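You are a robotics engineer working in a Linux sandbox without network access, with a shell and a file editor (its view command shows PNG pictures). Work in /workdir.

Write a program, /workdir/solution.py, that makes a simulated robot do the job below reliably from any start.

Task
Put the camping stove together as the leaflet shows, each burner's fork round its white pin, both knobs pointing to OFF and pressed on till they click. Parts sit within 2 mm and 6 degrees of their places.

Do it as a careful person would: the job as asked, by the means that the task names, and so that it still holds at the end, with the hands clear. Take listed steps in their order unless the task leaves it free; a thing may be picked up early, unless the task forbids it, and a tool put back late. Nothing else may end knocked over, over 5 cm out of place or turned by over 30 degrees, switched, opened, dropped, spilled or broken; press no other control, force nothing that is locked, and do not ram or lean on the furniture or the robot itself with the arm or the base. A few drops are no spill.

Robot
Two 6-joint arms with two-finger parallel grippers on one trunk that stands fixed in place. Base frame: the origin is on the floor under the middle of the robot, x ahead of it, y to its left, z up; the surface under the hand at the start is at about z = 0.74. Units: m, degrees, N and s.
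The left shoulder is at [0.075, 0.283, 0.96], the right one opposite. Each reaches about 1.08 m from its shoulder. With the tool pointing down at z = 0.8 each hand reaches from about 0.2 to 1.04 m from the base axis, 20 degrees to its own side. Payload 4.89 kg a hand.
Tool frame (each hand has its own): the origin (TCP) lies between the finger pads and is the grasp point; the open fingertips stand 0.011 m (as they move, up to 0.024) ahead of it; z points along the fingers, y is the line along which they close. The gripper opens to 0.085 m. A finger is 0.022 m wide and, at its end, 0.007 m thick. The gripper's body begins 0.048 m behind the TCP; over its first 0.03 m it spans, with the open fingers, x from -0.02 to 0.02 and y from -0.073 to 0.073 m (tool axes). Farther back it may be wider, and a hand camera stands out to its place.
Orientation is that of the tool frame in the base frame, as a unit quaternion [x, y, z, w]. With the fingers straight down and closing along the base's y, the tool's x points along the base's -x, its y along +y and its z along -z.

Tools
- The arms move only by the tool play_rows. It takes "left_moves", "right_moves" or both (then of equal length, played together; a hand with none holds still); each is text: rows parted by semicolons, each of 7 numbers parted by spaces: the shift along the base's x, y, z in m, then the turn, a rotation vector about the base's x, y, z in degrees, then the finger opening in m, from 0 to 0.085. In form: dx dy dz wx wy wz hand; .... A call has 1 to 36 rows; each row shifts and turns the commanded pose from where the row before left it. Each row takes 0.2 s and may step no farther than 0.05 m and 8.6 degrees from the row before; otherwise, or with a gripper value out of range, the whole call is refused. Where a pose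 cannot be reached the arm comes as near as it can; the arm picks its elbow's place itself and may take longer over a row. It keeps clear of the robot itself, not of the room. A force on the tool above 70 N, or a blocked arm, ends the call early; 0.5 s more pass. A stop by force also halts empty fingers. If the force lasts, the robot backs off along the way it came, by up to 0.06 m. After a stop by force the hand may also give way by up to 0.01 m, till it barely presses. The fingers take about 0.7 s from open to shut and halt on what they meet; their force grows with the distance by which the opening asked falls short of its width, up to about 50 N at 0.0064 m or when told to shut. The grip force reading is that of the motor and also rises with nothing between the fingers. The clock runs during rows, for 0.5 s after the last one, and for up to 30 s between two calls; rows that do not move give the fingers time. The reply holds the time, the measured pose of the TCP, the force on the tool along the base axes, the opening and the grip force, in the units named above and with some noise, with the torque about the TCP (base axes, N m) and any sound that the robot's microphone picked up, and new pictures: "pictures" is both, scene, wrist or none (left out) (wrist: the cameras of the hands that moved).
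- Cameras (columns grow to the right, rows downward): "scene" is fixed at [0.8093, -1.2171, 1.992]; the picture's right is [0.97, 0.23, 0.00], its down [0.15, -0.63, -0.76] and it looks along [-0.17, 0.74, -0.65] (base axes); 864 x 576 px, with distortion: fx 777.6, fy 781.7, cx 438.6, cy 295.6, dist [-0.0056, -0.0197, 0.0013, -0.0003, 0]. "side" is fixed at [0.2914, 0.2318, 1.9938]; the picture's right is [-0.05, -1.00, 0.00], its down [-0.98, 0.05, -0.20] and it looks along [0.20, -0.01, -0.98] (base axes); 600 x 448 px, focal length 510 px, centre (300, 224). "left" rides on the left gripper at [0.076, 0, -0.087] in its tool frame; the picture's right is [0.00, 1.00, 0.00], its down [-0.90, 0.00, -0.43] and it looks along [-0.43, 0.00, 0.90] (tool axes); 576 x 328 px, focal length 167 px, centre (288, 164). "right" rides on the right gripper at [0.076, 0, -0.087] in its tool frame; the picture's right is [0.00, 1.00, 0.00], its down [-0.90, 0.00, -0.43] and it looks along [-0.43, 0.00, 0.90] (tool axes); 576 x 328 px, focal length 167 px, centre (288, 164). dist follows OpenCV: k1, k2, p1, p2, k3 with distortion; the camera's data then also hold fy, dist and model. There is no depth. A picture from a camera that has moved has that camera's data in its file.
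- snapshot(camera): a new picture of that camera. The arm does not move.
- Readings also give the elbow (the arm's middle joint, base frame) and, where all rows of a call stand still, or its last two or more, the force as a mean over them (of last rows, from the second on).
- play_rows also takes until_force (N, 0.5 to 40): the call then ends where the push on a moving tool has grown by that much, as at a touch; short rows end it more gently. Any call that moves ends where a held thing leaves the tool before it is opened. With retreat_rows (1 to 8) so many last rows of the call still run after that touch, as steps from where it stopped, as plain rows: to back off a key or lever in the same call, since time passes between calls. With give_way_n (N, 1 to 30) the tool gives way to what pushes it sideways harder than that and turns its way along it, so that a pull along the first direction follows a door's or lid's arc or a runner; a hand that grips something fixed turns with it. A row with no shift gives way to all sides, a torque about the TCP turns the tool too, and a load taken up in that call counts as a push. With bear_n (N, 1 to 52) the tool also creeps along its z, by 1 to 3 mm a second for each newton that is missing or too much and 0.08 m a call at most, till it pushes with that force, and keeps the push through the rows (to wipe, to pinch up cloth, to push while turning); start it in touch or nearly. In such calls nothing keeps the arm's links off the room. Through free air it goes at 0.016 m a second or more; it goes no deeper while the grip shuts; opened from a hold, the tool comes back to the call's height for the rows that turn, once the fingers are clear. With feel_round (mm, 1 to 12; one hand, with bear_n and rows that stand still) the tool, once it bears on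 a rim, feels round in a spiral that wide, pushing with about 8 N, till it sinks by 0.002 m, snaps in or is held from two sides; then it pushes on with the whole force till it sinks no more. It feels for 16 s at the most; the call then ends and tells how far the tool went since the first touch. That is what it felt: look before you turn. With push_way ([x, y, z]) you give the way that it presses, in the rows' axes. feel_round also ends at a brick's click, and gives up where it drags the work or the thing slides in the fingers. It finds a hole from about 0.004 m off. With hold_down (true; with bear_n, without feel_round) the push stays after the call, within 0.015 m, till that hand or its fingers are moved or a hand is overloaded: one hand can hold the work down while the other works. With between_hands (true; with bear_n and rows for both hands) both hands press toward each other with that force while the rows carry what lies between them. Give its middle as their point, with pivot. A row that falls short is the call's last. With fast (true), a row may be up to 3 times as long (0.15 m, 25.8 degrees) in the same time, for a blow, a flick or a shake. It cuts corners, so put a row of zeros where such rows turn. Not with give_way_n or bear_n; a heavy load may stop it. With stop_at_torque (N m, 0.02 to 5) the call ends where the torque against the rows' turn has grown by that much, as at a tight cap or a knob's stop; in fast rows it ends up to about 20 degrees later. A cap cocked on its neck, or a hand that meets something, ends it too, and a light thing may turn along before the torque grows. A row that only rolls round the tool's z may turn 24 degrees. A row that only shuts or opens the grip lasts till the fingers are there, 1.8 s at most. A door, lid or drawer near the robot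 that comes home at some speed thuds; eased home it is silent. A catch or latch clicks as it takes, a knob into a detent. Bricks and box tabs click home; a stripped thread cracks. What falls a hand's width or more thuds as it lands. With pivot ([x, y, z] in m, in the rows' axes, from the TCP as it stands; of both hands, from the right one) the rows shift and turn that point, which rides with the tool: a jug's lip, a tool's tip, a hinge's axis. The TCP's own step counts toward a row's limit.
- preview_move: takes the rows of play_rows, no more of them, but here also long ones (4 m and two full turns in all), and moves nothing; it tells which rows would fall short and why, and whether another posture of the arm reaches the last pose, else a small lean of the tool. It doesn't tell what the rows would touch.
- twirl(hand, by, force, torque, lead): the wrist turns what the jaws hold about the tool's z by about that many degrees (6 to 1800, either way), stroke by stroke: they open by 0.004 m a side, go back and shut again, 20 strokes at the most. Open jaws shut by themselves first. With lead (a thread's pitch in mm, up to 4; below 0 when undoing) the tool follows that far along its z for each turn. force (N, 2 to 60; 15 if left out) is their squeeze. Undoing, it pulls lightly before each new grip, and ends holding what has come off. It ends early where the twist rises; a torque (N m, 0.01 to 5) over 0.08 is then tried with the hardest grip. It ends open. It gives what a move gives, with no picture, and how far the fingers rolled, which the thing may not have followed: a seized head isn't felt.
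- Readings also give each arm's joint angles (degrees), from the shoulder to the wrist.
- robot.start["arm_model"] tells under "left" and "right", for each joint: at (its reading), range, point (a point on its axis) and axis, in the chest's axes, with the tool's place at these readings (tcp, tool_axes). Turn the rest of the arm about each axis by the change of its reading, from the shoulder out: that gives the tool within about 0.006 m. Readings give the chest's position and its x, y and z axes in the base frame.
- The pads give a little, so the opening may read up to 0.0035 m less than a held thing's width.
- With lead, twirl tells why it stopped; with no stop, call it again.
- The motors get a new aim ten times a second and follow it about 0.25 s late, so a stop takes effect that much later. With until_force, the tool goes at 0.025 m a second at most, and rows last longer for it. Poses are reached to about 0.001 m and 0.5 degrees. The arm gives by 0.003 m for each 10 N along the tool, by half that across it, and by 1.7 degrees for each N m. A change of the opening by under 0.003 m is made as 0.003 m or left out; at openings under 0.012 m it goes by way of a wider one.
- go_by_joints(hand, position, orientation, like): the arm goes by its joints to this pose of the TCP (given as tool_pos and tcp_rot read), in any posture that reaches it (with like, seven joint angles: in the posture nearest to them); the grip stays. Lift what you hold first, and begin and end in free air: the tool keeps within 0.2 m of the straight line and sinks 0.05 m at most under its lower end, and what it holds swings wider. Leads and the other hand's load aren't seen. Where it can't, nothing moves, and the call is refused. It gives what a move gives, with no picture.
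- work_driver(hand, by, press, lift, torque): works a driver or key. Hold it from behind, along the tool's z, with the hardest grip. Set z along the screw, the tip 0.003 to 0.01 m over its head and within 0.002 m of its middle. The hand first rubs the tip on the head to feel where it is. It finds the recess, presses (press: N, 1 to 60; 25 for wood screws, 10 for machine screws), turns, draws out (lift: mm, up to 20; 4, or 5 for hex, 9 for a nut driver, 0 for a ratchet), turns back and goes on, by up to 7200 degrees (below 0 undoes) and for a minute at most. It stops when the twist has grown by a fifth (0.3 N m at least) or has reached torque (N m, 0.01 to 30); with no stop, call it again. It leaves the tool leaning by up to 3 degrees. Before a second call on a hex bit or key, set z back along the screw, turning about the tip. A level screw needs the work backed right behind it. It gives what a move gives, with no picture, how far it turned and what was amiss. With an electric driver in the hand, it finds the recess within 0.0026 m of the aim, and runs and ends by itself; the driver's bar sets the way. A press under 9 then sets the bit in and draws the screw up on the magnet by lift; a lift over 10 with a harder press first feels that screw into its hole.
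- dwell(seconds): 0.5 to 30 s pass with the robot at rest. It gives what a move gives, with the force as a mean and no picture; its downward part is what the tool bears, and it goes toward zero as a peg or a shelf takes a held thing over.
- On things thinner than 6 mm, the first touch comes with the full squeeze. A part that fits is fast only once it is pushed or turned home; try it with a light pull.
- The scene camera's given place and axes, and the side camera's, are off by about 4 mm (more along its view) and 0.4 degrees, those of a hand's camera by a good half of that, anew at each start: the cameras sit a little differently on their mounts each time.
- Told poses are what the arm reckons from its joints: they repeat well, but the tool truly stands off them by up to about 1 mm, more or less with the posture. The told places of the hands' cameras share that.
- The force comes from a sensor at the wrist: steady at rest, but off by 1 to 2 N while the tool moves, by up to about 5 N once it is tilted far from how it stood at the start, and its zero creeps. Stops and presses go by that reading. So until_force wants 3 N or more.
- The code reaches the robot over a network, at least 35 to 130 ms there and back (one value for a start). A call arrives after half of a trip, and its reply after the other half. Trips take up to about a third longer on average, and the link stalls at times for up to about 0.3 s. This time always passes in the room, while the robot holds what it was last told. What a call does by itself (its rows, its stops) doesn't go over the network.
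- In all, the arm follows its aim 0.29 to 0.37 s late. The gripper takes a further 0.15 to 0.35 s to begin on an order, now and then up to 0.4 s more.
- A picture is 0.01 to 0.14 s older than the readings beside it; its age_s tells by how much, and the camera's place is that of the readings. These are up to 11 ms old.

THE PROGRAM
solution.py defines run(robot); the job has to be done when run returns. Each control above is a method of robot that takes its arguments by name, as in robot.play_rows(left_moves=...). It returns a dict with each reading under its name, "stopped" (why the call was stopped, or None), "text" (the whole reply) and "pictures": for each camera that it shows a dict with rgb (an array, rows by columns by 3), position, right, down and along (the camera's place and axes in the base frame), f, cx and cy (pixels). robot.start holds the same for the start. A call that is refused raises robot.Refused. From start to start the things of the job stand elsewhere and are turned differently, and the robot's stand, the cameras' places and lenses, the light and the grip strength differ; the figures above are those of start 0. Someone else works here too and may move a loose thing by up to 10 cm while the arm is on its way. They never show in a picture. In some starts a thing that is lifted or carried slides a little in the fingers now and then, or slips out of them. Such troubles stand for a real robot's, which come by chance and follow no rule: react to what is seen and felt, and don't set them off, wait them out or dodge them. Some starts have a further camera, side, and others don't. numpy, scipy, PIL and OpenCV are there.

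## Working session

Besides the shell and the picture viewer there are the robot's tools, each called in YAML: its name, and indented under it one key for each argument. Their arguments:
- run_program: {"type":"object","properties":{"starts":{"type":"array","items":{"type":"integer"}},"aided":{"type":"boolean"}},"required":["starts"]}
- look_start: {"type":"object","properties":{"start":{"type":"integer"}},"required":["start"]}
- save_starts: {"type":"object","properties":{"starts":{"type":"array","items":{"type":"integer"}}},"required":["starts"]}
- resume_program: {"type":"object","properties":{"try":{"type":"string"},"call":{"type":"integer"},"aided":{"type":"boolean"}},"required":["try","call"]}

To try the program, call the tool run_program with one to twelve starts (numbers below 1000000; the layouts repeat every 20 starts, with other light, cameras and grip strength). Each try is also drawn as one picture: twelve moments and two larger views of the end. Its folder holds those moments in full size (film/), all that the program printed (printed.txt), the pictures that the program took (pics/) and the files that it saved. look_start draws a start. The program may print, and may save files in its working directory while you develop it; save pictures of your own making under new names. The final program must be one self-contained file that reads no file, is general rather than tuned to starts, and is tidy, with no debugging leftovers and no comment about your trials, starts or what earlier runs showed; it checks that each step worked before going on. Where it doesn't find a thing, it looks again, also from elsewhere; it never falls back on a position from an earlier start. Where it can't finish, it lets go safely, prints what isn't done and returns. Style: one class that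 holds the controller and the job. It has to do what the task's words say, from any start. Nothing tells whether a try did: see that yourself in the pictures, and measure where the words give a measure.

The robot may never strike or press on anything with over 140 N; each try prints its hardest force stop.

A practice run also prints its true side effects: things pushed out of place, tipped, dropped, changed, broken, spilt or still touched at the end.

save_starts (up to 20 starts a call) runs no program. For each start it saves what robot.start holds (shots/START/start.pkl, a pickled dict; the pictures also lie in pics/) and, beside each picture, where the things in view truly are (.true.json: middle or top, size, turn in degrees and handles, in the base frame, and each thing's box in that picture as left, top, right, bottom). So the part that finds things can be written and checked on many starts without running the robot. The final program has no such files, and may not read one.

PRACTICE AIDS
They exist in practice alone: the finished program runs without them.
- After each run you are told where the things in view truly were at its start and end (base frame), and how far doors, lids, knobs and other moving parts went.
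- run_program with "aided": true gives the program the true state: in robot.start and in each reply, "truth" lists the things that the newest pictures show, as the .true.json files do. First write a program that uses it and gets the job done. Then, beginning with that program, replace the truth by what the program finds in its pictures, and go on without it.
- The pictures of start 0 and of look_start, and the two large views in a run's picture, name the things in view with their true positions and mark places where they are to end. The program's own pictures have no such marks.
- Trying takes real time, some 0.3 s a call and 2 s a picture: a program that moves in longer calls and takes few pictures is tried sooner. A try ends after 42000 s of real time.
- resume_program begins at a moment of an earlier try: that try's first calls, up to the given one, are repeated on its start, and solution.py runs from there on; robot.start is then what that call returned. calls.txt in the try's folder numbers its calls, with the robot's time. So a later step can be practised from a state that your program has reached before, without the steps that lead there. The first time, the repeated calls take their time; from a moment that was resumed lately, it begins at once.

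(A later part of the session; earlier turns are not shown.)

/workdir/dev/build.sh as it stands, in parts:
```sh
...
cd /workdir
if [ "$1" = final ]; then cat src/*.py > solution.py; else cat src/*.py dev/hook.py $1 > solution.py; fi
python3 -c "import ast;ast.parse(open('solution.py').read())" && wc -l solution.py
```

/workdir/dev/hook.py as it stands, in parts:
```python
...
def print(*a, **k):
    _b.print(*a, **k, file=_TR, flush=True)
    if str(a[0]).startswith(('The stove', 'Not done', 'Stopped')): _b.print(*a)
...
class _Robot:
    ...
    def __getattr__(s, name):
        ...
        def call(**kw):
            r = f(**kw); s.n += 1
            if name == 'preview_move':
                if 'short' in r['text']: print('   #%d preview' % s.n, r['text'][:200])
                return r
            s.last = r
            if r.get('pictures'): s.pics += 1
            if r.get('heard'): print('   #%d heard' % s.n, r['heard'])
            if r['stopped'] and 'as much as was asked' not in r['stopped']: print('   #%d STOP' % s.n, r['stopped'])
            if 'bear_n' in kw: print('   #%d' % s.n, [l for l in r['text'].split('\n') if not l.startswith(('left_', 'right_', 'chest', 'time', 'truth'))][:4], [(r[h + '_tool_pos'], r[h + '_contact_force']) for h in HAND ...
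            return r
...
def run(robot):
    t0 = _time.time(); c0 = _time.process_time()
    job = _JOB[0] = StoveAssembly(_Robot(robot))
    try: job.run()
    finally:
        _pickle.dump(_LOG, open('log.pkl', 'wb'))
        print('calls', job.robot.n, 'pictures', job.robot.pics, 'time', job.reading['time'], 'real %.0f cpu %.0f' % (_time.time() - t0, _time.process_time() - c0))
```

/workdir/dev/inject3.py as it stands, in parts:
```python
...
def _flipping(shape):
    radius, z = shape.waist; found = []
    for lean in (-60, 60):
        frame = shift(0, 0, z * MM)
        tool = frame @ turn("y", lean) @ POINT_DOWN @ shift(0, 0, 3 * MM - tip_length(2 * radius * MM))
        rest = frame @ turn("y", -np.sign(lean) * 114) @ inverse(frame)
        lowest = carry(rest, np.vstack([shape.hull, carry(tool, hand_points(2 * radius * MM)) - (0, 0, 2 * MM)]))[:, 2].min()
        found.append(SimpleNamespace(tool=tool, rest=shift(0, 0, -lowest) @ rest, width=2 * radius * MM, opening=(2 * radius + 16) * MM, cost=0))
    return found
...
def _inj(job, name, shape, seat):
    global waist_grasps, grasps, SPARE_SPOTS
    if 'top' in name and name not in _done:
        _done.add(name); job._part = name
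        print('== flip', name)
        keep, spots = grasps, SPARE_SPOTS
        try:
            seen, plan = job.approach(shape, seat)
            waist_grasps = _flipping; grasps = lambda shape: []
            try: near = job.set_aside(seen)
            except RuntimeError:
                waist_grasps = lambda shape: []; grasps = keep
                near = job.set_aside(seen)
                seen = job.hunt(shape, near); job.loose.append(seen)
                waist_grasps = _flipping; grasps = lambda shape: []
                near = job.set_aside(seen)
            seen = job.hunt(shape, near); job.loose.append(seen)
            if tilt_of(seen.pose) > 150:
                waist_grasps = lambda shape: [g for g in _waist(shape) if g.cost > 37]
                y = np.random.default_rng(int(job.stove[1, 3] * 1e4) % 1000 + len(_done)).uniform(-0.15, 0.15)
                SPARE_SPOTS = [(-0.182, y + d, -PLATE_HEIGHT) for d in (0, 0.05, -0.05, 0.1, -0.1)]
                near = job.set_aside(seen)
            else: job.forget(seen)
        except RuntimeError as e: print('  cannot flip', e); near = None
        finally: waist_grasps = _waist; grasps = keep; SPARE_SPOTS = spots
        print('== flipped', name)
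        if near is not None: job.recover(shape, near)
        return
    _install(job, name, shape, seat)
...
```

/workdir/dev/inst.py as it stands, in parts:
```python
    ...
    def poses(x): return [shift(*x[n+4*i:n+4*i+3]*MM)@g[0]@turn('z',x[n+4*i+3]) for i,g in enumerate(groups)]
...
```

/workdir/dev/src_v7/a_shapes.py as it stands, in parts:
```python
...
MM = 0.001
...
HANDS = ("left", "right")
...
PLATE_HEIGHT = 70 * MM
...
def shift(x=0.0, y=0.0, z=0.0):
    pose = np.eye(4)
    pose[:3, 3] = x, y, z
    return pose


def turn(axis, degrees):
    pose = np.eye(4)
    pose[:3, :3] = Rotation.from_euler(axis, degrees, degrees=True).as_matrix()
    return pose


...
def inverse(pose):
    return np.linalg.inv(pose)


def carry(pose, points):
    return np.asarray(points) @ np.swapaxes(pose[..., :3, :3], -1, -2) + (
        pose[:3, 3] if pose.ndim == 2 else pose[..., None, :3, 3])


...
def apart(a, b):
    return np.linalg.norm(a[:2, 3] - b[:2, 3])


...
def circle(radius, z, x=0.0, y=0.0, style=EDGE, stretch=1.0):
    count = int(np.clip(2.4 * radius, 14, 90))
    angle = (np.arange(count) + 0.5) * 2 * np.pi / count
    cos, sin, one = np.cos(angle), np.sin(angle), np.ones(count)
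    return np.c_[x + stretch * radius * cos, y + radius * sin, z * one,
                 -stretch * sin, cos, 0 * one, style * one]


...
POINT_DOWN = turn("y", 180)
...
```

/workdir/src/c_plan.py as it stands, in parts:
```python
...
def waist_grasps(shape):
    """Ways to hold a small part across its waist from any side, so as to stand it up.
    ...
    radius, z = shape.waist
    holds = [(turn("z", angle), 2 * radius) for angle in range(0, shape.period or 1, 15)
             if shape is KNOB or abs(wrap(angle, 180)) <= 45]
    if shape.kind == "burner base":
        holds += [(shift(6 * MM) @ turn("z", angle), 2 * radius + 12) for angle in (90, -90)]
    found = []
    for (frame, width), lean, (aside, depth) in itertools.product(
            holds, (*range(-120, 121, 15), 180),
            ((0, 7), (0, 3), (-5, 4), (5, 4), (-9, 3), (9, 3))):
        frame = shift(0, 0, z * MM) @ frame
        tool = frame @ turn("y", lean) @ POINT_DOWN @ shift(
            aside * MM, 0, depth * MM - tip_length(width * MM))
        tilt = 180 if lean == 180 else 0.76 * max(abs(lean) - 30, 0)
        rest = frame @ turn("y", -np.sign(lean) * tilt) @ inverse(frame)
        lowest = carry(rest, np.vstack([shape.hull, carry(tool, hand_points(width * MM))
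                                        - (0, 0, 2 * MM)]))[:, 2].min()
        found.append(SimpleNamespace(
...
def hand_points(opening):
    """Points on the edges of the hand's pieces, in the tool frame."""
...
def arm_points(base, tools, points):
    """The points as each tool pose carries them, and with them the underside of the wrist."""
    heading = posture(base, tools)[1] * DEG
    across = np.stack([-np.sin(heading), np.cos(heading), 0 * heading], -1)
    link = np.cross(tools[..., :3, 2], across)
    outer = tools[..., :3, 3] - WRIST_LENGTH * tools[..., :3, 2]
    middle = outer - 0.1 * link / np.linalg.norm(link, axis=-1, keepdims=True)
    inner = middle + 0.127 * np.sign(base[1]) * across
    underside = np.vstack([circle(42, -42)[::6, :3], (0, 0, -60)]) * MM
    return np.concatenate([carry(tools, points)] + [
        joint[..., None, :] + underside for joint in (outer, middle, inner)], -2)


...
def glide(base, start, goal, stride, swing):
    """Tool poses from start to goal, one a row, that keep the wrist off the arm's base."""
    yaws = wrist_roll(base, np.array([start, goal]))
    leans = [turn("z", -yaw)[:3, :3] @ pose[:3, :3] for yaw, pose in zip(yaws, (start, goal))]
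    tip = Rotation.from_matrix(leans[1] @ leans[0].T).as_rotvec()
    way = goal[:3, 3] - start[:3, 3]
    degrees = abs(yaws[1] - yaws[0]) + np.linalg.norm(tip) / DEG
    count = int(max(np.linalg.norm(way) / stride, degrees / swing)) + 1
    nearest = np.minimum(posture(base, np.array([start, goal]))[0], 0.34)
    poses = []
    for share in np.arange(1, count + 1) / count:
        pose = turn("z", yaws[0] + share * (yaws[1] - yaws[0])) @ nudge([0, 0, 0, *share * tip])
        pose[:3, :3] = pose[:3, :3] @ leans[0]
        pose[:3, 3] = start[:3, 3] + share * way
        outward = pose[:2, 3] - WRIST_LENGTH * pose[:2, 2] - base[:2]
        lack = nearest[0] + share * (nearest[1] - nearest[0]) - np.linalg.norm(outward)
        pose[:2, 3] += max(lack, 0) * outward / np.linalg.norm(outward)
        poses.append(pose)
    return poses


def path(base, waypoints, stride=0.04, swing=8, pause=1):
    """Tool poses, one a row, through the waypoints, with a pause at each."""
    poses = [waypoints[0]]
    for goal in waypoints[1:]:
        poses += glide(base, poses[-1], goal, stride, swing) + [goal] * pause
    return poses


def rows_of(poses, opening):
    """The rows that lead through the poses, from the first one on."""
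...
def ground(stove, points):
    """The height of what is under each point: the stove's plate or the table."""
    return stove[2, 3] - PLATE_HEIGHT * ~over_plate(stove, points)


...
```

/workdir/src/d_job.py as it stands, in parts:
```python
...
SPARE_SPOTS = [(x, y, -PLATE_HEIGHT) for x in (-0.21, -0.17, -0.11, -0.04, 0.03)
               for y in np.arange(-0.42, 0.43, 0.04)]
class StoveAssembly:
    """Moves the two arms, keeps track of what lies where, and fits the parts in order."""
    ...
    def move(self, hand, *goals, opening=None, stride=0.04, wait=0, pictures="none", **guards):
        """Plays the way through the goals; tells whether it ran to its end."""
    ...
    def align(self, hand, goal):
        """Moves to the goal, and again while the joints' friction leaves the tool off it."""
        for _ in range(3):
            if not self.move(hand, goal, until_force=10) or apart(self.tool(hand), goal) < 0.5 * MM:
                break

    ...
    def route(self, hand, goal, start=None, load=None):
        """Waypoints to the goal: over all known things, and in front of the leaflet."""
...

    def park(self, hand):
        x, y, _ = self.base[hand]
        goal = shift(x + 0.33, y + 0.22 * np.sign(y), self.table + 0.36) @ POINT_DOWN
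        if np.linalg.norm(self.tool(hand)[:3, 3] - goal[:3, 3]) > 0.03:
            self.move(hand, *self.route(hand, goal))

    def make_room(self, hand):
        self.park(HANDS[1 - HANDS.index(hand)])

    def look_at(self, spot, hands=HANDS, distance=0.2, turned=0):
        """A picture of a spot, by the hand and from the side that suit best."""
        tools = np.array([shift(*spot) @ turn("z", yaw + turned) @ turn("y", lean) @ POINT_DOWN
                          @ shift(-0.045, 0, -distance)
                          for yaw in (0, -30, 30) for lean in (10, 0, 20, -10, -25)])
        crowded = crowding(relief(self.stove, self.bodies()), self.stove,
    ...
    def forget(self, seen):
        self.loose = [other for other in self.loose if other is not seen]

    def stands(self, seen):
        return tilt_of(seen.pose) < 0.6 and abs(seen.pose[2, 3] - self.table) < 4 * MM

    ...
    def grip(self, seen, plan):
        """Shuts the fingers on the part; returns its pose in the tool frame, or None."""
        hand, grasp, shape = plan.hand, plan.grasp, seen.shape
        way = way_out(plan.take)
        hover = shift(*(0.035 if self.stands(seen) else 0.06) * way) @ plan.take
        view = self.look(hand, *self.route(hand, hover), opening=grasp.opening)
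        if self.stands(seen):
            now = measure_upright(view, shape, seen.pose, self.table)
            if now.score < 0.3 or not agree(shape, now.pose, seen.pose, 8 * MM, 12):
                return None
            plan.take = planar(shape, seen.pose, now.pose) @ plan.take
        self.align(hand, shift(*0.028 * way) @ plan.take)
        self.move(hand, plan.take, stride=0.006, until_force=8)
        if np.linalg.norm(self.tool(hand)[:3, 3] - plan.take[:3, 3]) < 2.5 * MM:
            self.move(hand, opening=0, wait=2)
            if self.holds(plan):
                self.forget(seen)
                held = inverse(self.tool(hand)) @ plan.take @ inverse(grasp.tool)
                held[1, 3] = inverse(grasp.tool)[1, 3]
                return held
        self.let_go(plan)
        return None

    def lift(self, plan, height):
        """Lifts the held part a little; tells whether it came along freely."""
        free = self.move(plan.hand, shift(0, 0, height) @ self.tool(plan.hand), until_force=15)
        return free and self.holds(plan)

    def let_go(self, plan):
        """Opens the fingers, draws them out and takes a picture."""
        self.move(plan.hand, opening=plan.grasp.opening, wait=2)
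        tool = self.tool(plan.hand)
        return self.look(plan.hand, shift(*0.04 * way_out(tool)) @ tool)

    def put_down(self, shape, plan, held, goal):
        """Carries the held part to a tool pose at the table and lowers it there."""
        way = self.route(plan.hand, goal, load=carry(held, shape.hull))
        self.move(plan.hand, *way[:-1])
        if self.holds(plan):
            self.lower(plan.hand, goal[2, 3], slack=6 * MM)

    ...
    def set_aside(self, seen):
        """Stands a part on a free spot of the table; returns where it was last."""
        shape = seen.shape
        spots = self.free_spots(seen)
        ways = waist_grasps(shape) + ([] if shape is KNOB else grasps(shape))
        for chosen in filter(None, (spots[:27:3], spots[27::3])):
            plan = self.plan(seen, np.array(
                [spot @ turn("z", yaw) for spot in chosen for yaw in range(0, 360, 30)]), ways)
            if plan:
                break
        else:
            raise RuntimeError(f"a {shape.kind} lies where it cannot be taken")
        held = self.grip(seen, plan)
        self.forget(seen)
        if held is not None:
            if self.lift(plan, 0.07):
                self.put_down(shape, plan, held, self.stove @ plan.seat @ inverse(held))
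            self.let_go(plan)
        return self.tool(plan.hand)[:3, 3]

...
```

```bash
cd /workdir; for s in 92 75 79 63 66 81; do echo "#### $s"; grep -E "== flip|FOUND|plan.*rest [1-9]|STOP|SHORT|cannot|grip.*False|None|down.*False" runs/025_start$s/trace.txt | sed 's/; the commanded pose is now the measured one//' | cut -c1-150; done
```

```text
#### 92
== flip large burner top
  plan #115 v45 right cost 15.0 take (267.6 152.4 757.7 y-90.0 t60.0) put (279.4 106.8 777.2 y90.1 t54.0) w58 rest 114
   #119 STOP stopped in row 6 (right hand): the arm was blocked (forearm on something outside)
  grip #121 v47 False gap 74.1
  FOUND #129 v52 large burner top (267.5 166.8 740.0 y0.0 t0.0) score 0.92 stands rel [-221.8   66.9  -70.2] 
== flipped large burner top
  FOUND #136 v57 large burner top (267.6 166.7 740.0 y52.4 t0.0) score 0.93 stands rel [-221.7   66.7  -70.2] 
  grip #139 v59 False gap 70.4
== flip small burner top
  plan #157 v65 right cost 8.8 take (251.0 35.9 758.8 y-75.0 t60.0) put (279.1 184.1 773.1 y90.3 t54.0) w46 rest 114
   SHORT #169 v68 left (346.9 177.9 853.7 y0.0 t9.7) (344.2 178.4 847.5 y0.0 t10.0) []
   SHORT #170 v69 left (341.0 278.7 842.0 y-0.3 t10.5) (343.7 278.3 847.5 y0.0 t10.0) []
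  FOUND #174 v72 small burner top (283.2 178.2 754.5 y-162.1 t176.6) score 0.81  rel [-206.    79.   -55.7] 
  plan #175 v72 left cost 38.2 take (283.5 178.3 759.7 y7.5 t3.4) put (308.4 -75.0 759.8 y0.3 t0.0) w46 rest 180
   #181 STOP stopped in row 1 (left hand): the force on the tool passed its limit at 85 N (the readings are from after the stop)
== flipped small burner top
  FOUND #195 v79 small burner top (309.6 -75.6 754.2 y-167.6 t177.3) score 0.79  rel [-180.8 -174.8  -56. ] 
  plan #198 v79 right cost 38.1 take (309.9 -75.5 759.3 y7.5 t2.7) put (451.3 -240.0 759.8 y0.3 t0.0) w46 rest 180
  FOUND #214 v86 small burner top (452.1 -239.9 754.2 y-95.7 t177.7) score 0.83  rel [ -39.2 -339.9  -56. ] 
  plan #215 v86 right cost 20.9 take (448.9 -250.9 762.1 y-108.5 t58.9) put (381.4 -260.6 767.2 y90.3 t51.6) w46 rest 68
  FOUND #230 v93 small burner top (383.4 -272.3 740.0 y0.0 t0.0) score 0.96 stands rel [-108.  -372.   -70.3] 
   SHORT #290 v111 left (387.8 145.4 852.5 y0.5 t0.5) (387.9 145.3 865.3 y0.5 t0.5) []
   SHORT #307 v115 right (379.1 55.3 853.5 y179.8 t20.3) (378.7 55.2 874.4 y179.9 t21.1) []
#### 75
== flip large burner top
  plan #106 v45 left cost 14.4 take (269.6 215.8 756.3 y-75.0 t60.0) put (370.6 581.3 776.1 y-59.8 t54.0) w58 rest 114
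  FOUND #122 v52 large burner top (366.0 590.6 753.3 y-147.2 t178.1) score 0.81  rel [-121.2  440.8  -55.8] 
  plan #123 v52 left cost 39.5 take (366.1 590.6 756.1 y-2.4 t1.9) put (306.5 223.1 756.4 y0.2 t0.0) w58 rest 180
   SHORT #129 v53 left (366.3 590.3 796.0 y-2.1 t1.9) (365.9 591.9 803.3 y-2.1 t1.3) []
  grip #129 v54 False gap 74.8
== flipped large burner top
  FOUND #134 v59 large burner top (343.7 504.4 753.5 y174.0 t179.3) score 0.82  rel [-143.7  354.6  -55.6] 
  plan #135 v59 left cost 16.7 take (354.4 505.3 755.8 y4.9 t60.6) put (317.6 464.8 772.7 y-89.8 t51.6) w58 rest 68
  FOUND #149 v66 large burner top (319.4 475.0 738.7 y0.0 t0.0) score 0.95 stands rel [-168.2  325.3  -70.4] 
== flip small burner top
  plan #168 v71 right cost 9.0 take (271.8 131.6 757.5 y-90.0 t60.0) put (279.1 194.6 772.2 y90.2 t54.0) w46 rest 114
   #172 STOP stopped in row 1 (right hand): the arm was blocked (forearm on something outside)
   SHORT #180 v74 left (346.6 191.1 852.3 y0.0 t9.6) (344.7 191.6 846.5 y0.0 t10.0) []
   SHORT #181 v75 left (342.3 291.8 841.7 y0.1 t10.3) (344.3 291.6 846.5 y0.0 t10.0) []
  FOUND #185 v78 small burner top (282.0 191.8 753.3 y-159.4 t178.1) score 0.81  rel [-207.2   42.1  -56. ] 
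  plan #186 v78 left cost 38.8 take (282.1 191.7 758.4 y-2.4 t1.9) put (307.1 204.9 758.8 y0.2 t0.0) w46 rest 180
== flipped small burner top
  FOUND #202 v85 small burner top (307.3 204.7 753.0 y117.6 t177.9) score 0.82  rel [-181.8   55.   -56.2] 
  plan #203 v85 left cost 38.4 take (307.5 204.6 758.1 y7.3 t2.1) put (378.0 530.0 758.8 y0.2 t0.0) w46 rest 180
  FOUND #218 v92 small burner top (377.7 530.6 753.2 y134.5 t179.7) score 0.81  rel [-110.4  380.7  -56. ] 
  plan #219 v92 left cost 19.2 take (388.2 535.6 760.8 y24.9 t60.3) put (367.9 547.4 766.2 y-59.8 t51.6) w46 rest 68
  FOUND #234 v99 small burner top (364.2 557.3 738.7 y137.5 t0.0) score 0.95 stands rel [-123.7  407.3  -70.6] 
   SHORT #299 v117 left (387.0 195.0 851.0 y0.7 t0.2) (386.9 195.0 863.5 y0.7 t0.5) []
   SHORT #318 v122 right (387.7 104.3 850.2 y0.3 t0.9) (387.8 104.3 871.8 y0.5 t0.8) []
#### 79
  grip #83 v38 False gap 66.4
== flip large burner top
  plan #116 v48 None
  plan #116 v48 None
  FOUND #133 v55 large burner top (278.2 211.2 739.4 y-0.0 t0.0) score 0.91 stands rel [-210.4   60.6  -71. ] 
  plan #135 v55 right cost 9.4 take (278.2 197.1 757.0 y-90.0 t60.0) put (278.7 197.4 777.4 y90.1 t54.0) w58 rest 114
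   #138 STOP stopped in row 6 (right hand): the arm was blocked (forearm on something outside)
  grip #140 v57 False gap 74.0
  FOUND #148 v62 large burner top (278.3 211.1 739.3 y-0.0 t0.0) score 0.92 stands rel [-210.4   60.5  -71. ] 
== flipped large burner top
  FOUND #155 v67 large burner top (278.4 210.9 739.4 y52.5 t0.0) score 0.89 stands rel [-210.3   60.3  -71. ] 
== flip small burner top
  plan #173 v72 right cost 29.8 take (285.4 10.2 758.1 y90.0 t60.0) put (279.1 234.4 772.5 y90.2 t54.0) w46 rest 114
   SHORT #184 v75 left (343.9 232.8 852.5 y0.5 t9.8) (341.0 232.9 846.9 y0.0 t10.0) []
   SHORT #185 v76 left (353.2 328.8 841.6 y-0.3 t10.4) (355.8 328.8 846.9 y0.0 t10.0) []
  FOUND #189 v79 small burner top (278.7 231.7 754.7 y-177.8 t179.0) score 0.84  rel [-210.4   82.2  -54.9] 
  plan #190 v79 left cost 42.0 take (278.8 231.7 759.8 y-0.0 t1.0) put (307.6 103.5 759.2 y0.2 t0.0) w46 rest 180
   #195 STOP stopped in row 1 (left hand): the force on the tool passed its limit at 145 N (the readings are from after the stop)
== flipped small burner top
  FOUND #205 v86 small burner top (278.7 231.4 754.1 y-74.0 t179.0) score 0.82  rel [-210.5   82.   -55.5] 
  plan #207 v86 right cost 19.4 take (277.5 219.9 761.9 y-94.6 t59.4) put (279.2 229.3 766.6 y90.2 t51.6) w46 rest 68
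   #210 STOP stopped in row 6 (right hand): the arm was blocked (forearm on something outside)
  grip #212 v88 False gap 62.4
  FOUND #220 v93 small burner top (278.9 231.2 754.4 y-101.4 t178.6) score 0.83  rel [-210.2   81.7  -55.2] 
  plan #222 v93 right cost 21.5 take (278.6 219.5 762.1 y-93.2 t59.8) put (279.9 29.3 766.6 y90.2 t51.6) w46 rest 68
   #225 STOP stopped in row 6 (right hand): the arm was blocked (forearm on something outside)
  grip #227 v95 False gap 62.4
  FOUND #235 v100 small burner top (278.9 231.4 754.5 y-24.6 t177.9) score 0.83  rel [-210.2   81.9  -55.1] 
  plan #237 v100 right cost 20.9 take (278.7 220.0 762.4 y-93.1 t58.4) put (330.8 -207.8 766.6 y120.2 t51.6) w46 rest 68
  FOUND #252 v107 small burner top (341.5 -214.1 739.3 y137.6 t0.0) score 0.96 stands rel [-149.2 -363.8  -70.3] 
   SHORT #314 v125 left (387.9 195.0 851.6 y-0.1 t0.5) (388.0 195.0 863.6 y-0.1 t0.5) []
   SHORT #330 v130 right (388.0 105.6 852.1 y0.1 t0.5) (388.0 105.6 864.9 y0.1 t0.5) []
#### 63
== flip large burner top
  plan #114 v45 None
  plan #115 v45 left cost 10.0 take (314.9 223.8 757.3 y75.0 t60.0) put (330.7 -137.3 777.1 y-89.9 t54.0) w58 rest 114
   SHORT #128 v48 right (396.3 -126.0 838.5 y-0.0 t9.7) (391.9 -126.7 826.5 y0.0 t10.0) []
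   SHORT #129 v49 right (385.1 -641.0 1086.5 y-0.2 t2.5) (390.0 -640.0 1099.6 y0.0 t0.0) []
  FOUND #134 v52 large burner top (332.3 -126.9 754.5 y178.6 t178.8) score 0.82  rel [-208.4 -276.4  -55.6] 
  plan #135 v52 left cost 40.8 take (332.3 -126.8 757.3 y29.9 t1.2) put (358.1 169.6 757.4 y0.1 t0.0) w58 rest 180
== flipped large burner top
  FOUND #149 v59 large burner top (357.7 169.6 754.5 y173.1 t179.6) score 0.81  rel [-182.5   20.   -55.6] 
  plan #152 v59 left cost 38.7 take (357.7 169.6 757.3 y12.5 t0.4) put (430.8 -190.2 757.4 y0.1 t0.0) w58 rest 180
  FOUND #167 v66 large burner top (431.9 -190.8 754.3 y172.8 t178.2) score 0.81  rel [-109.  -340.6  -55.7] 
  plan #168 v66 right cost 17.8 take (442.0 -187.1 756.5 y20.0 t61.8) put (557.9 -277.5 773.7 y30.1 t51.6) w58 rest 68
  FOUND #182 v73 large burner top (547.9 -285.6 739.6 y0.0 t0.0) score 0.96 stands rel [   6.9 -435.6  -70.4] 
== flip small burner top
  plan #202 v78 left cost 14.8 take (337.3 77.1 758.4 y-90.0 t60.0) put (364.1 -177.7 773.0 y-59.8 t54.0) w46 rest 114
  FOUND #220 v85 small burner top (362.1 -173.4 754.5 y-160.5 t178.0) score 0.81  rel [-179.6 -322.7  -55.5] 
  plan #222 v85 left cost 39.5 take (362.2 -173.3 759.7 y-0.0 t2.0) put (358.7 181.8 759.6 y0.2 t0.0) w46 rest 180
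== flipped small burner top
  FOUND #236 v92 small burner top (358.4 181.0 754.4 y116.7 t179.8) score 0.83  rel [-182.3   31.8  -55.6] 
  plan #239 v92 left cost 38.2 take (358.4 181.0 759.5 y-2.5 t0.2) put (431.6 -150.5 759.6 y0.2 t0.0) w46 rest 180
  FOUND #254 v99 small burner top (432.5 -150.3 754.1 y52.8 t178.4) score 0.83  rel [-109.  -299.8  -56. ] 
  plan #255 v99 right cost 19.1 take (434.7 -161.7 761.7 y-81.0 t59.8) put (561.8 -287.7 767.0 y60.2 t51.6) w46 rest 68
  FOUND #269 v106 small burner top (559.8 -301.9 739.6 y-84.8 t0.0) score 0.96 stands rel [  17.8 -451.7  -70.4] 
   SHORT #328 v123 left (434.2 194.9 853.6 y0.5 t10.2) (434.2 194.9 866.1 y0.5 t10.2) []
   SHORT #346 v128 left (439.2 105.1 850.8 y-0.2 t0.6) (439.2 105.1 872.5 y-0.2 t0.6) []
#### 66
== flip large burner top
  plan #103 v45 None
  plan #103 v45 None
  FOUND #122 v52 large burner top (329.9 -71.4 739.4 y-0.0 t0.0) score 0.95 stands rel [-209.7 -220.5  -70.2] 
  plan #124 v52 right cost 7.8 take (333.5 -85.0 757.1 y-75.0 t60.0) put (486.5 -150.7 776.7 y0.1 t54.0) w58 rest 114
  FOUND #138 v59 large burner top (480.5 -149.8 753.8 y-41.7 t178.3) score 0.80  rel [ -59.1 -299.   -55.8] 
  plan #140 v59 left cost 38.2 take (480.6 -149.8 756.6 y-4.8 t1.7) put (357.3 167.9 757.0 y0.1 t0.0) w58 rest 180
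== flipped large burner top
  FOUND #154 v66 large burner top (356.8 167.9 753.9 y-104.2 t179.2) score 0.80  rel [-182.5   18.8  -55.8] 
  plan #158 v66 left cost 38.2 take (356.9 168.0 756.6 y5.0 t0.8) put (329.3 169.1 757.0 y0.1 t0.0) w58 rest 180
  FOUND #172 v73 large burner top (329.5 168.3 754.3 y93.1 t179.5) score 0.83  rel [-209.8   19.2  -55.4] 
  plan #174 v73 right cost 22.5 take (326.2 159.4 760.8 y-110.1 t59.5) put (378.9 -166.7 770.7 y120.1 t51.6) w58 rest 68
   #177 STOP stopped in row 6 (right hand): the arm was blocked (forearm on something outside)
  grip #179 v75 False gap 74.5
  FOUND #185 v80 large burner top (329.5 168.4 754.3 y-87.6 t179.5) score 0.80  rel [-209.9   19.3  -55.3] 
  plan #189 v80 right cost 25.3 take (330.4 157.8 756.9 y-85.1 t59.5) put (382.7 -158.4 773.3 y150.1 t51.6) w58 rest 68
  FOUND #204 v87 large burner top (399.2 -170.8 739.4 y-170.0 t0.0) score 0.96 stands rel [-140.5 -320.   -70.2] 
== flip small burner top
  plan #219 v92 None
  plan #219 v92 None
  FOUND #239 v99 small burner top (330.3 9.7 739.5 y-0.0 t0.0) score 0.93 stands rel [-210.1 -139.2  -70.4] 
  plan #242 v99 left cost 8.9 take (330.3 25.8 758.3 y90.0 t60.0) put (363.4 -178.0 772.8 y-59.8 t54.0) w46 rest 114
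   SHORT #254 v103 right (413.5 -72.3 850.6 y0.3 t1.2) (412.5 -71.5 845.4 y0.0 t0.0) []
   SHORT #255 v104 right (426.8 -270.6 820.3 y-0.3 t9.8) (428.0 -271.5 825.5 y0.0 t10.0) []
   SHORT #256 v105 right (355.3 -172.4 827.3 y-0.1 t19.3) (350.8 -171.7 813.9 y0.0 t20.0) []
  FOUND #256 v106 small burner top (367.8 -171.4 754.1 y-150.3 t179.0) score 0.63  rel [-173.1 -320.4  -55.8] 
   SHORT #257 v106 right (386.0 -639.5 1086.2 y-0.7 t3.1) (389.9 -640.1 1099.4 y0.0 t0.0) []
  plan #258 v106 left cost 39.5 take (367.8 -171.3 759.2 y-5.1 t1.0) put (357.9 176.8 759.5 y0.2 t0.0) w46 rest 180
== flipped small burner top
  FOUND #272 v113 small burner top (357.3 175.6 754.1 y-138.3 t178.8) score 0.79  rel [-182.6   26.6  -55.7] 
  plan #277 v113 left cost 38.1 take (357.4 175.7 759.2 y0.0 t1.2) put (330.3 48.9 759.5 y0.2 t0.0) w46 rest 180
  FOUND #292 v120 small burner top (331.3 48.6 754.1 y99.0 t178.7) score 0.83  rel [-209.  -100.3  -55.8] 
  plan #300 v120 right cost 38.2 take (331.4 48.7 759.2 y-5.1 t1.3) put (330.5 -31.1 759.5 y30.2 t0.0) w46 rest 180
  FOUND #319 v127 small burner top (331.0 -30.9 754.1 y138.1 t177.7) score 0.82  rel [-209.5 -179.8  -55.7] 
  plan #325 v127 left cost 22.2 take (331.3 -19.2 761.6 y91.3 t60.7) put (330.8 -130.9 766.8 y-89.8 t51.6) w46 rest 68
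   SHORT #337 v130 right (399.0 -119.9 843.4 y-0.6 t10.2) (393.4 -122.3 827.5 y0.0 t10.0) []
   SHORT #338 v131 right (390.0 -37.8 838.2 y-0.2 t12.1) (393.1 -22.3 847.1 y0.0 t10.0) []
   #339 STOP stopped in row 7 (left hand): the force on the tool passed its limit at 103 N (the readings are from after the stop) (hand on the other a
  FOUND #342 v134 small burner top (333.5 -122.2 739.4 y-32.6 t0.0) score 0.96 stands rel [-207.3 -271.1  -70.4] 
   SHORT #400 v152 left (437.8 194.6 852.4 y0.3 t0.2) (437.8 194.6 865.2 y0.3 t0.1) []
   SHORT #421 v157 right (438.8 104.7 853.2 y0.2 t0.3) (438.8 104.7 865.0 y0.2 t0.3) []
#### 81
  grip #49 v28 False gap 68.4
== flip large burner top
  plan #113 v48 left cost 9.4 take (337.5 -30.0 756.4 y105.0 t60.0) put (368.3 453.7 776.7 y-89.9 t54.0) w58 rest 114
   #116 STOP stopped in row 6 (left hand): the arm was blocked (forearm on something outside)
  grip #118 v50 False gap 74.0
  FOUND #127 v55 large burner top (340.9 -43.9 738.8 y137.5 t0.0) score 0.93 stands rel [-198.3 -144.4  -70.9] 
== flipped large burner top
  FOUND #136 v60 large burner top (340.8 -43.4 738.8 y52.5 t0.0) score 0.92 stands rel [-198.3 -143.9  -70.9] 
== flip small burner top
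  plan #156 v65 right cost 7.5 take (330.4 -169.5 757.6 y-30.0 t60.0) put (561.5 -332.3 771.9 y60.0 t54.0) w46 rest 114
  FOUND #171 v72 small burner top (562.9 -338.1 753.3 y175.9 t178.8) score 0.84  rel [  23.8 -438.9  -55.6] 
  plan #172 v72 right cost 38.0 take (563.0 -338.0 758.5 y0.0 t1.2) put (356.8 111.8 758.6 y0.0 t0.0) w46 rest 180
== flipped small burner top
  FOUND #188 v79 small burner top (357.6 112.3 754.3 y-167.1 t177.3) score 0.81  rel [-181.2   11.7  -54.7] 
  plan #197 v79 right cost 38.0 take (357.8 112.4 759.4 y7.5 t2.7) put (328.8 40.7 758.6 y0.0 t0.0) w46 rest 180
  FOUND #213 v86 small burner top (329.9 40.8 753.9 y-165.2 t177.8) score 0.82  rel [-208.9  -59.9  -55. ] 
  plan #222 v86 right cost 38.1 take (330.1 40.9 759.1 y-7.5 t2.2) put (328.8 40.7 758.6 y30.0 t0.0) w46 rest 180
   #231 STOP stopped in row 1 (right hand): the held thing left the tool
  down #232 v87 False 16.2 [0.8, 0.1, 3.1]
  FOUND #241 v93 small burner top (314.6 64.1 753.7 y-4.5 t177.8) score 0.79  rel [-224.2  -36.5  -55.2] 
  plan #242 v93 right cost 19.7 take (314.3 52.7 761.7 y-93.0 t58.1) put (339.1 -261.8 765.9 y-120.0 t51.6) w46 rest 68
  FOUND #256 v100 small burner top (342.7 -250.6 738.7 y-84.9 t0.0) score 0.95 stands rel [-196.3 -351.2  -70.2] 
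   SHORT #317 v118 left (437.4 145.5 851.4 y-0.1 t0.8) (437.5 145.5 863.4 y-0.1 t0.7) []
   SHORT #336 v123 right (436.7 55.5 851.4 y-0.5 t0.7) (436.6 55.5 863.8 y-0.5 t0.7) []
```

```bash
cd /workdir; sed -n 296,313p runs/025_start66/trace.txt | cut -c1-200; sed -n 331,343p runs/025_start66/calls.txt; cat > dev/t57.py <<'EOF'
exec(open('/workdir/dev/vt.py').read())
B={'left':np.array([0.06,0.42,0.96]),'right':np.array([0.06,-0.42,0.96])}
import re
for d in sorted(glob.glob('runs/025*')+glob.glob('runs/01[3-9]*')):
    try: T=open(d+'/trace.txt').read().split('\n')
    except: continue
    for i,l in enumerate(T):
        m=re.match(r'  plan .* (left|right) cost \S+ take \((\S+) (\S+) (\S+) y(\S+) t(\S+)\) put \((\S+) (\S+) (\S+) y(\S+) t(\S+)\)',l)
        if not m or float(m.group(6))<45: continue
        h=m.group(1); v=list(map(float,m.groups()[1:]))
        out=[]
        for (x,y,z,yaw,t),sg in ((v[:5],1),(v[5:],-1)):
            tool=shift(x*MM,y*MM,z*MM)@turn('z',yaw)@turn('y',sg*t)@POINT_DOWN
            P=arm_points(B[h],tool,np.zeros((0,3))).reshape(3,-1,3)[:,-1]+(0,0,0.06)
            out.append(P[2]*1000)
        blocked=any('forearm' in q for q in T[i+1:i+3])
        if min(o[2] for o in out)<835: print(d[5:],h,out[0].round(),out[1].round(),'BLOCKED'*blocked)
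EOF
python3 dev/t57.py
```

```text
  ASIDE #319 v127 small burner top
   #320 preview left hand would fall short: row 6, 14 (row 6: the arm would meet the robot's body; short by 0.021 m and 0.0 degrees; no clear posture reaches the last pose from here; it does with the 
   #322 preview right hand would fall short: row 14 (row 14: the arm would meet the robot's body; short by 0.019 m and 0.0 degrees; no clear posture reaches the last pose from here; it does with the t
   #323 preview right hand would fall short: row 12 (row 12: the arm would meet the robot's body; short by 0.019 m and 0.0 degrees; no clear posture reaches the last pose from here; it does with the t
   #324 preview left hand would fall short: row 6, 7 (row 6: the arm would meet the robot's body; short by 0.057 m and 0.0 degrees; another posture of the arm reaches the last pose)
  plan #325 v127 left cost 22.2 take (331.3 -19.2 761.6 y91.3 t60.7) put (330.8 -130.9 766.8 y-89.8 t51.6) w46 rest 68
  grip #329 v128 True gap 45.6
  down #333 v128 True -0.6 [-2.2, 0.0, 0.7]
  HUNT #335 v129 small burner top [ 332.1 -130.1  806.2]
  make_out #336 v130 1 small burner top (333.6 -122.5 739.7 y-0.0 t2.7) score 0.96 
  make_out #336 v130 1 small burner top (364.1 -27.3 756.2 y84.8 t171.7) score 0.43 
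  make_out #336 v130 1 small burner top (375.8 12.4 764.0 y-164.5 t79.4) score 0.30 
  make_out #336 v130 1 small burner top (333.6 -122.6 739.7 y0.0 t2.7) score 0.96 
  make_out #336 v130 1 small burner top (315.9 22.1 768.3 y-91.1 t118.4) score 0.52 
   SHORT #337 v130 right (399.0 -119.9 843.4 y-0.6 t10.2) (393.4 -122.3 827.5 y0.0 t10.0) []
   SHORT #338 v131 right (390.0 -37.8 838.2 y-0.2 t12.1) (393.1 -22.3 847.1 y0.0 t10.0) []
   #339 STOP stopped in row 7 (left hand): the force on the tool passed its limit at 103 N (the readings are from after the stop) (hand on the other arm); the commanded pose is now the measured one
  make_out #342 v134 4 small burner top (332.5 -121.7 739.6 y-32.6 t6.2) score 0.64 
331 1237.4 s play_rows
332 1238.9 s play_rows
333 1243.4 s play_rows
334 1244.8 s play_rows
335 1246.2 s play_rows
336 1251.1 s play_rows
337 1267.6 s play_rows
338 1270.3 s play_rows
339 1272.5 s play_rows
340 1272.6 s snapshot
341 1277.6 s play_rows
342 1284.0 s play_rows
343 1300.1 s play_rows
013_start44 right [ 333. -249.  806.] [ 252. -130.  905.] 
015_start44 right [ 305. -317.  807.] [242. -95. 856.] 
015_start44 right [ 309. -326.  822.] [245. -97. 864.] 
015_start46 left [268. 336. 825.] [202. 103. 869.] 
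025_start63 left [398.  -6. 960.] [320. 121. 835.] 
025_start66 right [ 306. -165.  800.] [ 381. -448.  981.] BLOCKED
025_start66 right [ 360. -197.  814.] [ 487. -384.  996.] 
025_start66 left [259. 377. 850.] [320. 120. 835.] 
025_start66 left [284. 339. 829.] [340. 209. 857.] 
025_start75 right [ 298. -219.  805.] [ 321. -141.  844.] 
025_start79 right [ 323. -147.  801.] [ 321. -138.  849.] BLOCKED
025_start79 right [ 317. -116.  805.] [329. -98. 848.] BLOCKED
025_start79 right [ 321. -119.  804.] [ 259. -313.  868.] BLOCKED
025_start79 right [ 321. -117.  811.] [ 323. -477.  983.] 
025_start81 left [274. 316. 804.] [226. 663. 995.] BLOCKED
025_start81 right [ 288. -301.  828.] [ 425. -242.  988.] 
025_start92 right [ 303. -196.  803.] [ 294. -237.  856.] BLOCKED
```

```bash
cd /workdir; cat > solution.py <<'EOF'
import cv2
def run(robot):
    print(robot.start['text'])
    for c in ('scene', 'side'):
        try: cv2.imwrite(c + '_x.png', robot.snapshot(camera=c)['pictures'][c]['rgb'][..., ::-1])
        except Exception as e: print(e)
EOF
```

```text
(no output)
```

resume_program:
  try: "025_start66"
  call: 339

```text
start 66: the program ran to its end; ended at 1248 s after 2 calls; force stops 1, the hardest at 97 N; side effects: none; picture: runs/026_start66/film.png
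truly, at the start (base frame, m): large drip ring middle [0.332, -0.28, 0.747], turned -64.0 degrees; large burner base middle [0.33, 0.441, 0.751], turned -172.0 degrees; large flame ring middle [0.414, -0.105, 0.746], turned -158.0 degrees; large burner top middle [0.361, 0.189, 0.747], turned -179.0 degrees; pan support middle [0.573, 0.479, 0.766], turned -47.0 degrees; small drip ring middle [0.391, 0.619, 0.747], turned -11.0 degrees; small burner base middle [0.462, -0.23, 0.751], turned 81.0 degrees; small flame ring middle [0.307, 0.266, 0.746], turned -5.0 degrees; small burner top middle [0.36, 0.066, 0.747], turned -127.0 degrees; pan support middle [0.637, -0.168, 0.766], turned -137.0 degrees; gas knob middle [0.593, 0.638, 0.753], turned 33.0 degrees; gas knob middle [0.452, -0.376, 0.753], turned 115.0 degrees; camping stove middle [0.527, 0.15, 0.791], turned -90.0 degrees; leaflet middle [0.836, 0.165, 0.873], turned -92.0 degrees
truly, at the end (base frame, m): large drip ring middle [0.539, 0.25, 0.817], turned -34.0 degrees; large burner base middle [0.534, 0.25, 0.829], turned -89.0 degrees; large flame ring middle [0.539, 0.25, 0.841], turned 157.0 degrees; large burner top middle [0.54, 0.25, 0.849], turned -66.0 degrees; pan support middle [0.573, 0.479, 0.766], turned -47.0 degrees; small drip ring middle [0.54, 0.05, 0.817], turned -11.0 degrees; small burner base middle [0.534, 0.051, 0.829], turned -90.0 degrees; small flame ring middle [0.539, 0.05, 0.841], turned 10.0 degrees; small burner top middle [0.33, -0.118, 0.747], turned -147.0 degrees; pan support middle [0.637, -0.168, 0.766], turned -137.0 degrees; gas knob middle [0.593, 0.638, 0.753], turned 33.0 degrees; gas knob middle [0.452, -0.376, 0.753], turned 115.0 degrees; camping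 stove middle [0.527, 0.15, 0.791], turned -90.0 degrees
time: 1247.7
left_tool_pos: [0.3249, -0.1521, 0.8075]
left_tcp_rot: [0.691, 0.594, -0.31, 0.272]
left_contact_force: [-2.7, 2.1, 1.7]
left_torque: [0.01, -0.31, 0.4]
left_opening: 0.0624
left_grip_force: 0.0
left_joint angles: [37.5, 38.5, 0.0, 124.2, 192.0, 49.1, -50.0]
left_elbow: [0.266, 0.2531, 1.293]
right_tool_pos: [0.3887, -0.131, 0.8582]
right_tcp_rot: [-0.009, 0.996, 0.027, -0.089]
right_contact_force: [-0.2, 0.4, -1.1]
right_torque: [0.01, -0.01, 0.04]
right_opening: 0.085
right_grip_force: 0.0
right_joint angles: [19.9, 8.1, 0.0, 125.3, 124.8, 83.7, 18.4]
right_elbow: [0.1141, -0.3932, 1.3812]
right joints allow a turn about the tool's z of: [150.0, -190.0]
chest position: [0.0002, -0.0001, 0.9601]
chest axes: [[1.0, -0.0003, -0.0003], [0.0003, 1.0, -0.0001], [0.0003, 0.0001, 1.0]]
hardest press of base, trunk or arm so far: 68 N
stops so far: 2, the hardest at 97 N
stopped in row 7 (left hand): the force on the tool passed its limit at 97 N (the readings are from after the stop) (hand on the other arm); the commanded pose is now the measured one
```

```bash
cd /workdir; cat > dev/t58.py <<'EOF'
exec(open('/workdir/dev/vt.py').read())
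j=StoveAssembly.__new__(StoveAssembly)
j.base={'left':np.array([0.06,0.42,0.96]),'right':np.array([0.06,-0.42,0.96])}
j.stove=shift(0.54,0.15,0.81); j.table=0.74; j.loose=[]; j.seated={}; j.offset=dict.fromkeys(HANDS,np.zeros(3))
j.reading={'left_tool_pos':np.array([0.332,-0.130,0.806]),'left_tcp_rot':[0.691,0.594,-0.31,0.272]}
goal=shift(0.39,0.64,1.1)@POINT_DOWN
P=path(j.base['left'],[j.tool('left'),*j.route('left',goal)])
R=np.array([list(map(float,r.split())) for r in rows_of(P,0.06)])
print(np.linalg.norm(R[:,:3],axis=1).round(3)*1000, np.linalg.norm(R[:,3:6],axis=1).round(1))
EOF
python3 dev/t58.py; cd runs; for d in 018* 019* 020*; do grep -H SHORT $d/trace.txt; done | awk '{gsub(/[()]/,""); dz=$13-$8; dx=$11-$6; dy=$12-$7; if (dx*dx+dy*dy>4 || dz<0) print}' | cut -c1-170 | head -20
```

```text
[34. 34. 34. 34.  0. 39. 39. 39. 39. 34. 33. 36. 39. 42. 45. 48. 49. 50. 49. 47. 44. 40. 37. 38. 39.  0.  0.  0.] [0.  0.  0.  0.  0.  5.5 5.5 5.5 5.5 5.5 5.5 5.5 5.5 5.5 5.5 5.5 5.5 5.5 5.5 5.5 5.5 5.5 5.5 5.5 5.5 0.  0.  0. ]
018_start54/trace.txt:   SHORT #219 v78 right 537.0 155.8 888.7 y0.3 t0.4 539.3 155.2 891.2 y0.2 t0.3 []
019_start72/trace.txt:   SHORT #183 v66 left 387.8 144.9 894.7 y0.7 t0.4 388.1 144.7 890.9 y0.7 t0.4 []
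```

```bash
cd /workdir; python3 - <<'EOF'
def sub(p, old, new):
    s=open(p).read(); assert s.count(old)==1, (p, old, s.count(old)); open(p,'w').write(s.replace(old,new))
C='src/c_plan.py'; D='src/d_job.py'
sub(C,'''        poses.append(pose)
    return poses
''','''        jump = pose[:3, 3] - poses[-1][:3, 3]
        parts = int(np.linalg.norm(jump) / (1.15 * stride)) + 1
        poses += [shift(*jump * (part / parts - 1)) @ pose for part in range(1, parts + 1)]
    return poses[1:]
''')
sub(C,'''    poses = []
    for share in np.arange(1, count + 1) / count:''','''    poses = [start]
    for share in np.arange(1, count + 1) / count:''')
sub(C,'''np.vstack([circle(42, -42)[::6, :3], (0, 0, -60)]) * MM''','''np.vstack([circle(50, -56)[::6, :3], (0, 0, -78)]) * MM''')
sub(C,'''            ((0, 7), (0, 3), (-5, 4), (5, 4), (-9, 3), (9, 3))):''','''            ((0, 7), (0, 3), (-5, 4), (5, 4), (-9, 3), (9, 3))):''')
sub(D,'''    def park(self, hand):
        x, y, _ = self.base[hand]
        goal = shift(x + 0.33, y + 0.22 * np.sign(y), self.table + 0.36) @ POINT_DOWN
        if np.linalg.norm(self.tool(hand)[:3, 3] - goal[:3, 3]) > 0.03:
            self.move(hand, *self.route(hand, goal))

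    def make_room(self, hand):
        self.park(HANDS[1 - HANDS.index(hand)])
''','''    def park(self, hand):
        """Moves a hand up and to its own side; tells whether it got there."""
        x, y, _ = self.base[hand]
        goal = shift(x + 0.33, y + 0.22 * np.sign(y), self.table + 0.36) @ POINT_DOWN
        for _ in range(3):
            if np.linalg.norm(self.tool(hand)[:3, 3] - goal[:3, 3]) < 0.03:
                return True
            self.move(hand, *self.route(hand, goal))
        return apart(self.tool(hand), goal) < 0.1

    def make_room(self, hand):
        if not self.park(HANDS[1 - HANDS.index(hand)]):
            raise RuntimeError(f"the other arm cannot make room for the {hand} one")
''')
sub(D,'''        self.align(hand, shift(*0.028 * way) @ plan.take)
        self.move(hand, plan.take, stride=0.006, until_force=8)
        if np.linalg.norm(self.tool(hand)[:3, 3] - plan.take[:3, 3]) < 2.5 * MM:
            self.move(hand, opening=0, wait=2)
            if self.holds(plan):
''','''        tips = carry(plan.take, hand_points(grasp.width))
        take = shift(0, 0, max((ground(self.stove, tips) - tips[:, 2]).max() + 1.5 * MM, 0)) @ plan.take
        self.align(hand, shift(*0.028 * way) @ take)
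        self.move(hand, take, stride=0.006, until_force=8)
        if np.linalg.norm(self.tool(hand)[:3, 3] - take[:3, 3]) < 2.5 * MM:
            self.shut(plan, gently=not self.stands(seen))
            if self.holds(plan):
''')
sub(D,'''    def lift(self, plan, height):
''','''    def shut(self, plan, gently):
        """Shuts the fingers; gently is in steps, since their tips move ahead as they close."""
        grasp = plan.grasp
        for opening in np.arange(grasp.opening, grasp.width, -3.5 * MM)[1:] if gently else ():
            self.move(plan.hand, opening=opening, wait=1)
        self.move(plan.hand, opening=max(grasp.width - 12 * MM, 0), wait=2)

    def lift(self, plan, height):
''')
sub(D,'''        for chosen in filter(None, (spots[:27:3], spots[27::3])):
            plan = self.plan(seen, np.array(
                [spot @ turn("z", yaw) for spot in chosen for yaw in range(0, 360, 30)]), ways)
            if plan:
''','''        righting = [way for way in ways if way.rest[2, 2] > 0]
        beside = [spot for spot in spots
                  if abs(spot[1, 3]) > 0.27 and apart(self.stove @ spot, seen.pose) > 0.06]
        for chosen, holds in ((spots[:27:3], righting), (spots[27::3], righting), (beside[:8], ways)):
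            seats = [spot @ turn("z", yaw) for spot in chosen for yaw in range(0, 360, 30)]
            plan = seats and self.plan(seen, np.array(seats), holds)
            if plan:
''')
sub('dev/hook.py','''            r = f(**kw); s.n += 1
''','''            try: r = f(**kw)
            except s.Refused as e: print('   #%d STOP REFUSED' % s.n, name, str(e)[:150]); raise
            s.n += 1
''')
sub('dev/hook.py','''        print('calls', job.robot.n,''','''        print([l for l in job.reading['text'].split('\\n') if 'hardest' in l], end=' ')
        print('calls', job.robot.n,''')
EOF
python3 dev/t58.py; grep -n "def grip" -A28 src/d_job.py
```

```text
[34. 34. 34. 34.  0. 39. 39. 39. 39. 34. 33. 36. 39. 42. 45. 24. 24. 25. 25. 25. 25. 24. 24. 23. 23. 44. 40. 37. 38. 39.  0.  0.  0.] [0.  0.  0.  0.  0.  5.5 5.5 5.5 5.5 5.5 5.5 5.5 5.5 5.5 5.5 5.5 0.  5.5 0.  5.5 0.  5.5 0.  5.5 0.  5.5 5.5 5.5 5.5 5.5 0.  0.  0. ]
379:    def grip(self, seen, plan):
380-        """Shuts the fingers on the part; returns its pose in the tool frame, or None."""
381-        hand, grasp, shape = plan.hand, plan.grasp, seen.shape
382-        way = way_out(plan.take)
383-        hover = shift(*(0.035 if self.stands(seen) else 0.06) * way) @ plan.take
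384-        view = self.look(hand, *self.route(hand, hover), opening=grasp.opening)
385-        if self.stands(seen):
386-            now = measure_upright(view, shape, seen.pose, self.table)
387-            if now.score < 0.3 or not agree(shape, now.pose, seen.pose, 8 * MM, 12):
388-                return None
389-            plan.take = planar(shape, seen.pose, now.pose) @ plan.take
390-        tips = carry(plan.take, hand_points(grasp.width))
391-        take = shift(0, 0, max((ground(self.stove, tips) - tips[:, 2]).max() + 1.5 * MM, 0)) @ plan.take
392-        self.align(hand, shift(*0.028 * way) @ take)
393-        self.move(hand, take, stride=0.006, until_force=8)
394-        if np.linalg.norm(self.tool(hand)[:3, 3] - take[:3, 3]) < 2.5 * MM:
395-            self.shut(plan, gently=not self.stands(seen))
396-            if self.holds(plan):
397-                self.forget(seen)
398-                held = inverse(self.tool(hand)) @ plan.take @ inverse(grasp.tool)
399-                held[1, 3] = inverse(grasp.tool)[1, 3]
400-                return held
401-        self.let_go(plan)
402-        return None
403-
404-    def shut(self, plan, gently):
405-        """Shuts the fingers; gently is in steps, since their tips move ahead as they close."""
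406-        grasp = plan.grasp
407-        for opening in np.arange(grasp.opening, grasp.width, -3.5 * MM)[1:] if gently else ():
```

```bash
cd /workdir; python3 - <<'EOF'
def sub(p, old, new):
    s=open(p).read(); assert s.count(old)==1, (p, old, s.count(old)); open(p,'w').write(s.replace(old,new))
D='src/d_job.py'
sub(D,'''        take = shift(0, 0, max((ground(self.stove, tips) - tips[:, 2]).max() + 1.5 * MM, 0)) @ plan.take
''','''        clearance = (tips[:, 2] - ground(self.stove, tips)).min()
        take = shift(0, 0, max(1.5 * MM - clearance, 0)) @ plan.take
''')
sub(D,'''        for chosen, holds in ((spots[:27:3], righting), (spots[27::3], righting), (beside[:8], ways)):
''','''        for chosen, holds in ((spots[:27:3], righting), (spots[27::3], righting),
                              (beside[:8], ways)):
''')
p='dev/inject3.py'; s=open(p).read()
s=s.replace('''                SPARE_SPOTS = [(-0.182, y + d, -PLATE_HEIGHT) for d in (0, 0.05, -0.05, 0.1, -0.1)]
                near = job.set_aside(seen)
''','''                x = (-0.182, -0.215, -0.235)[int(job.reading['time'] * 10) % 3]
                plan = job.plan(seen, np.array([shift(x, y, -PLATE_HEIGHT) @ turn('z', a) for a in range(0, 360, 30)]), waist_grasps(shape))
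                job.forget(seen)
                if plan:
                    held = job.grip(seen, plan)
                    if held is not None:
                        if job.lift(plan, 0.07): job.put_down(shape, plan, held, job.stove @ plan.seat @ inverse(held))
                        job.let_go(plan)
                    near = job.tool(plan.hand)[:3, 3]
''')
s=s.replace('''found.append(SimpleNamespace(tool=tool, rest=shift(0, 0, -lowest) @ rest,''','''rest = shift(0, 0, -lowest) @ rest
        found.append(SimpleNamespace(tool=tool, rest=rest,''')
open(p,'w').write(s)
EOF
sed -i 's/way.rest\[2, 2\] > 0\]/way.rest[2, 2] > -0.9]/' src/d_job.py; sh dev/build.sh dev/inject3.py; sed -i 's/way.rest\[2, 2\] > -0.9\]/way.rest[2, 2] > 0]/' src/d_job.py; grep -n "rest\[2, 2\]" src/d_job.py solution.py
```

```text
1764 solution.py
src/d_job.py:495:        righting = [way for way in ways if way.rest[2, 2] > 0]
solution.py:1477:        righting = [way for way in ways if way.rest[2, 2] > -0.9]
```

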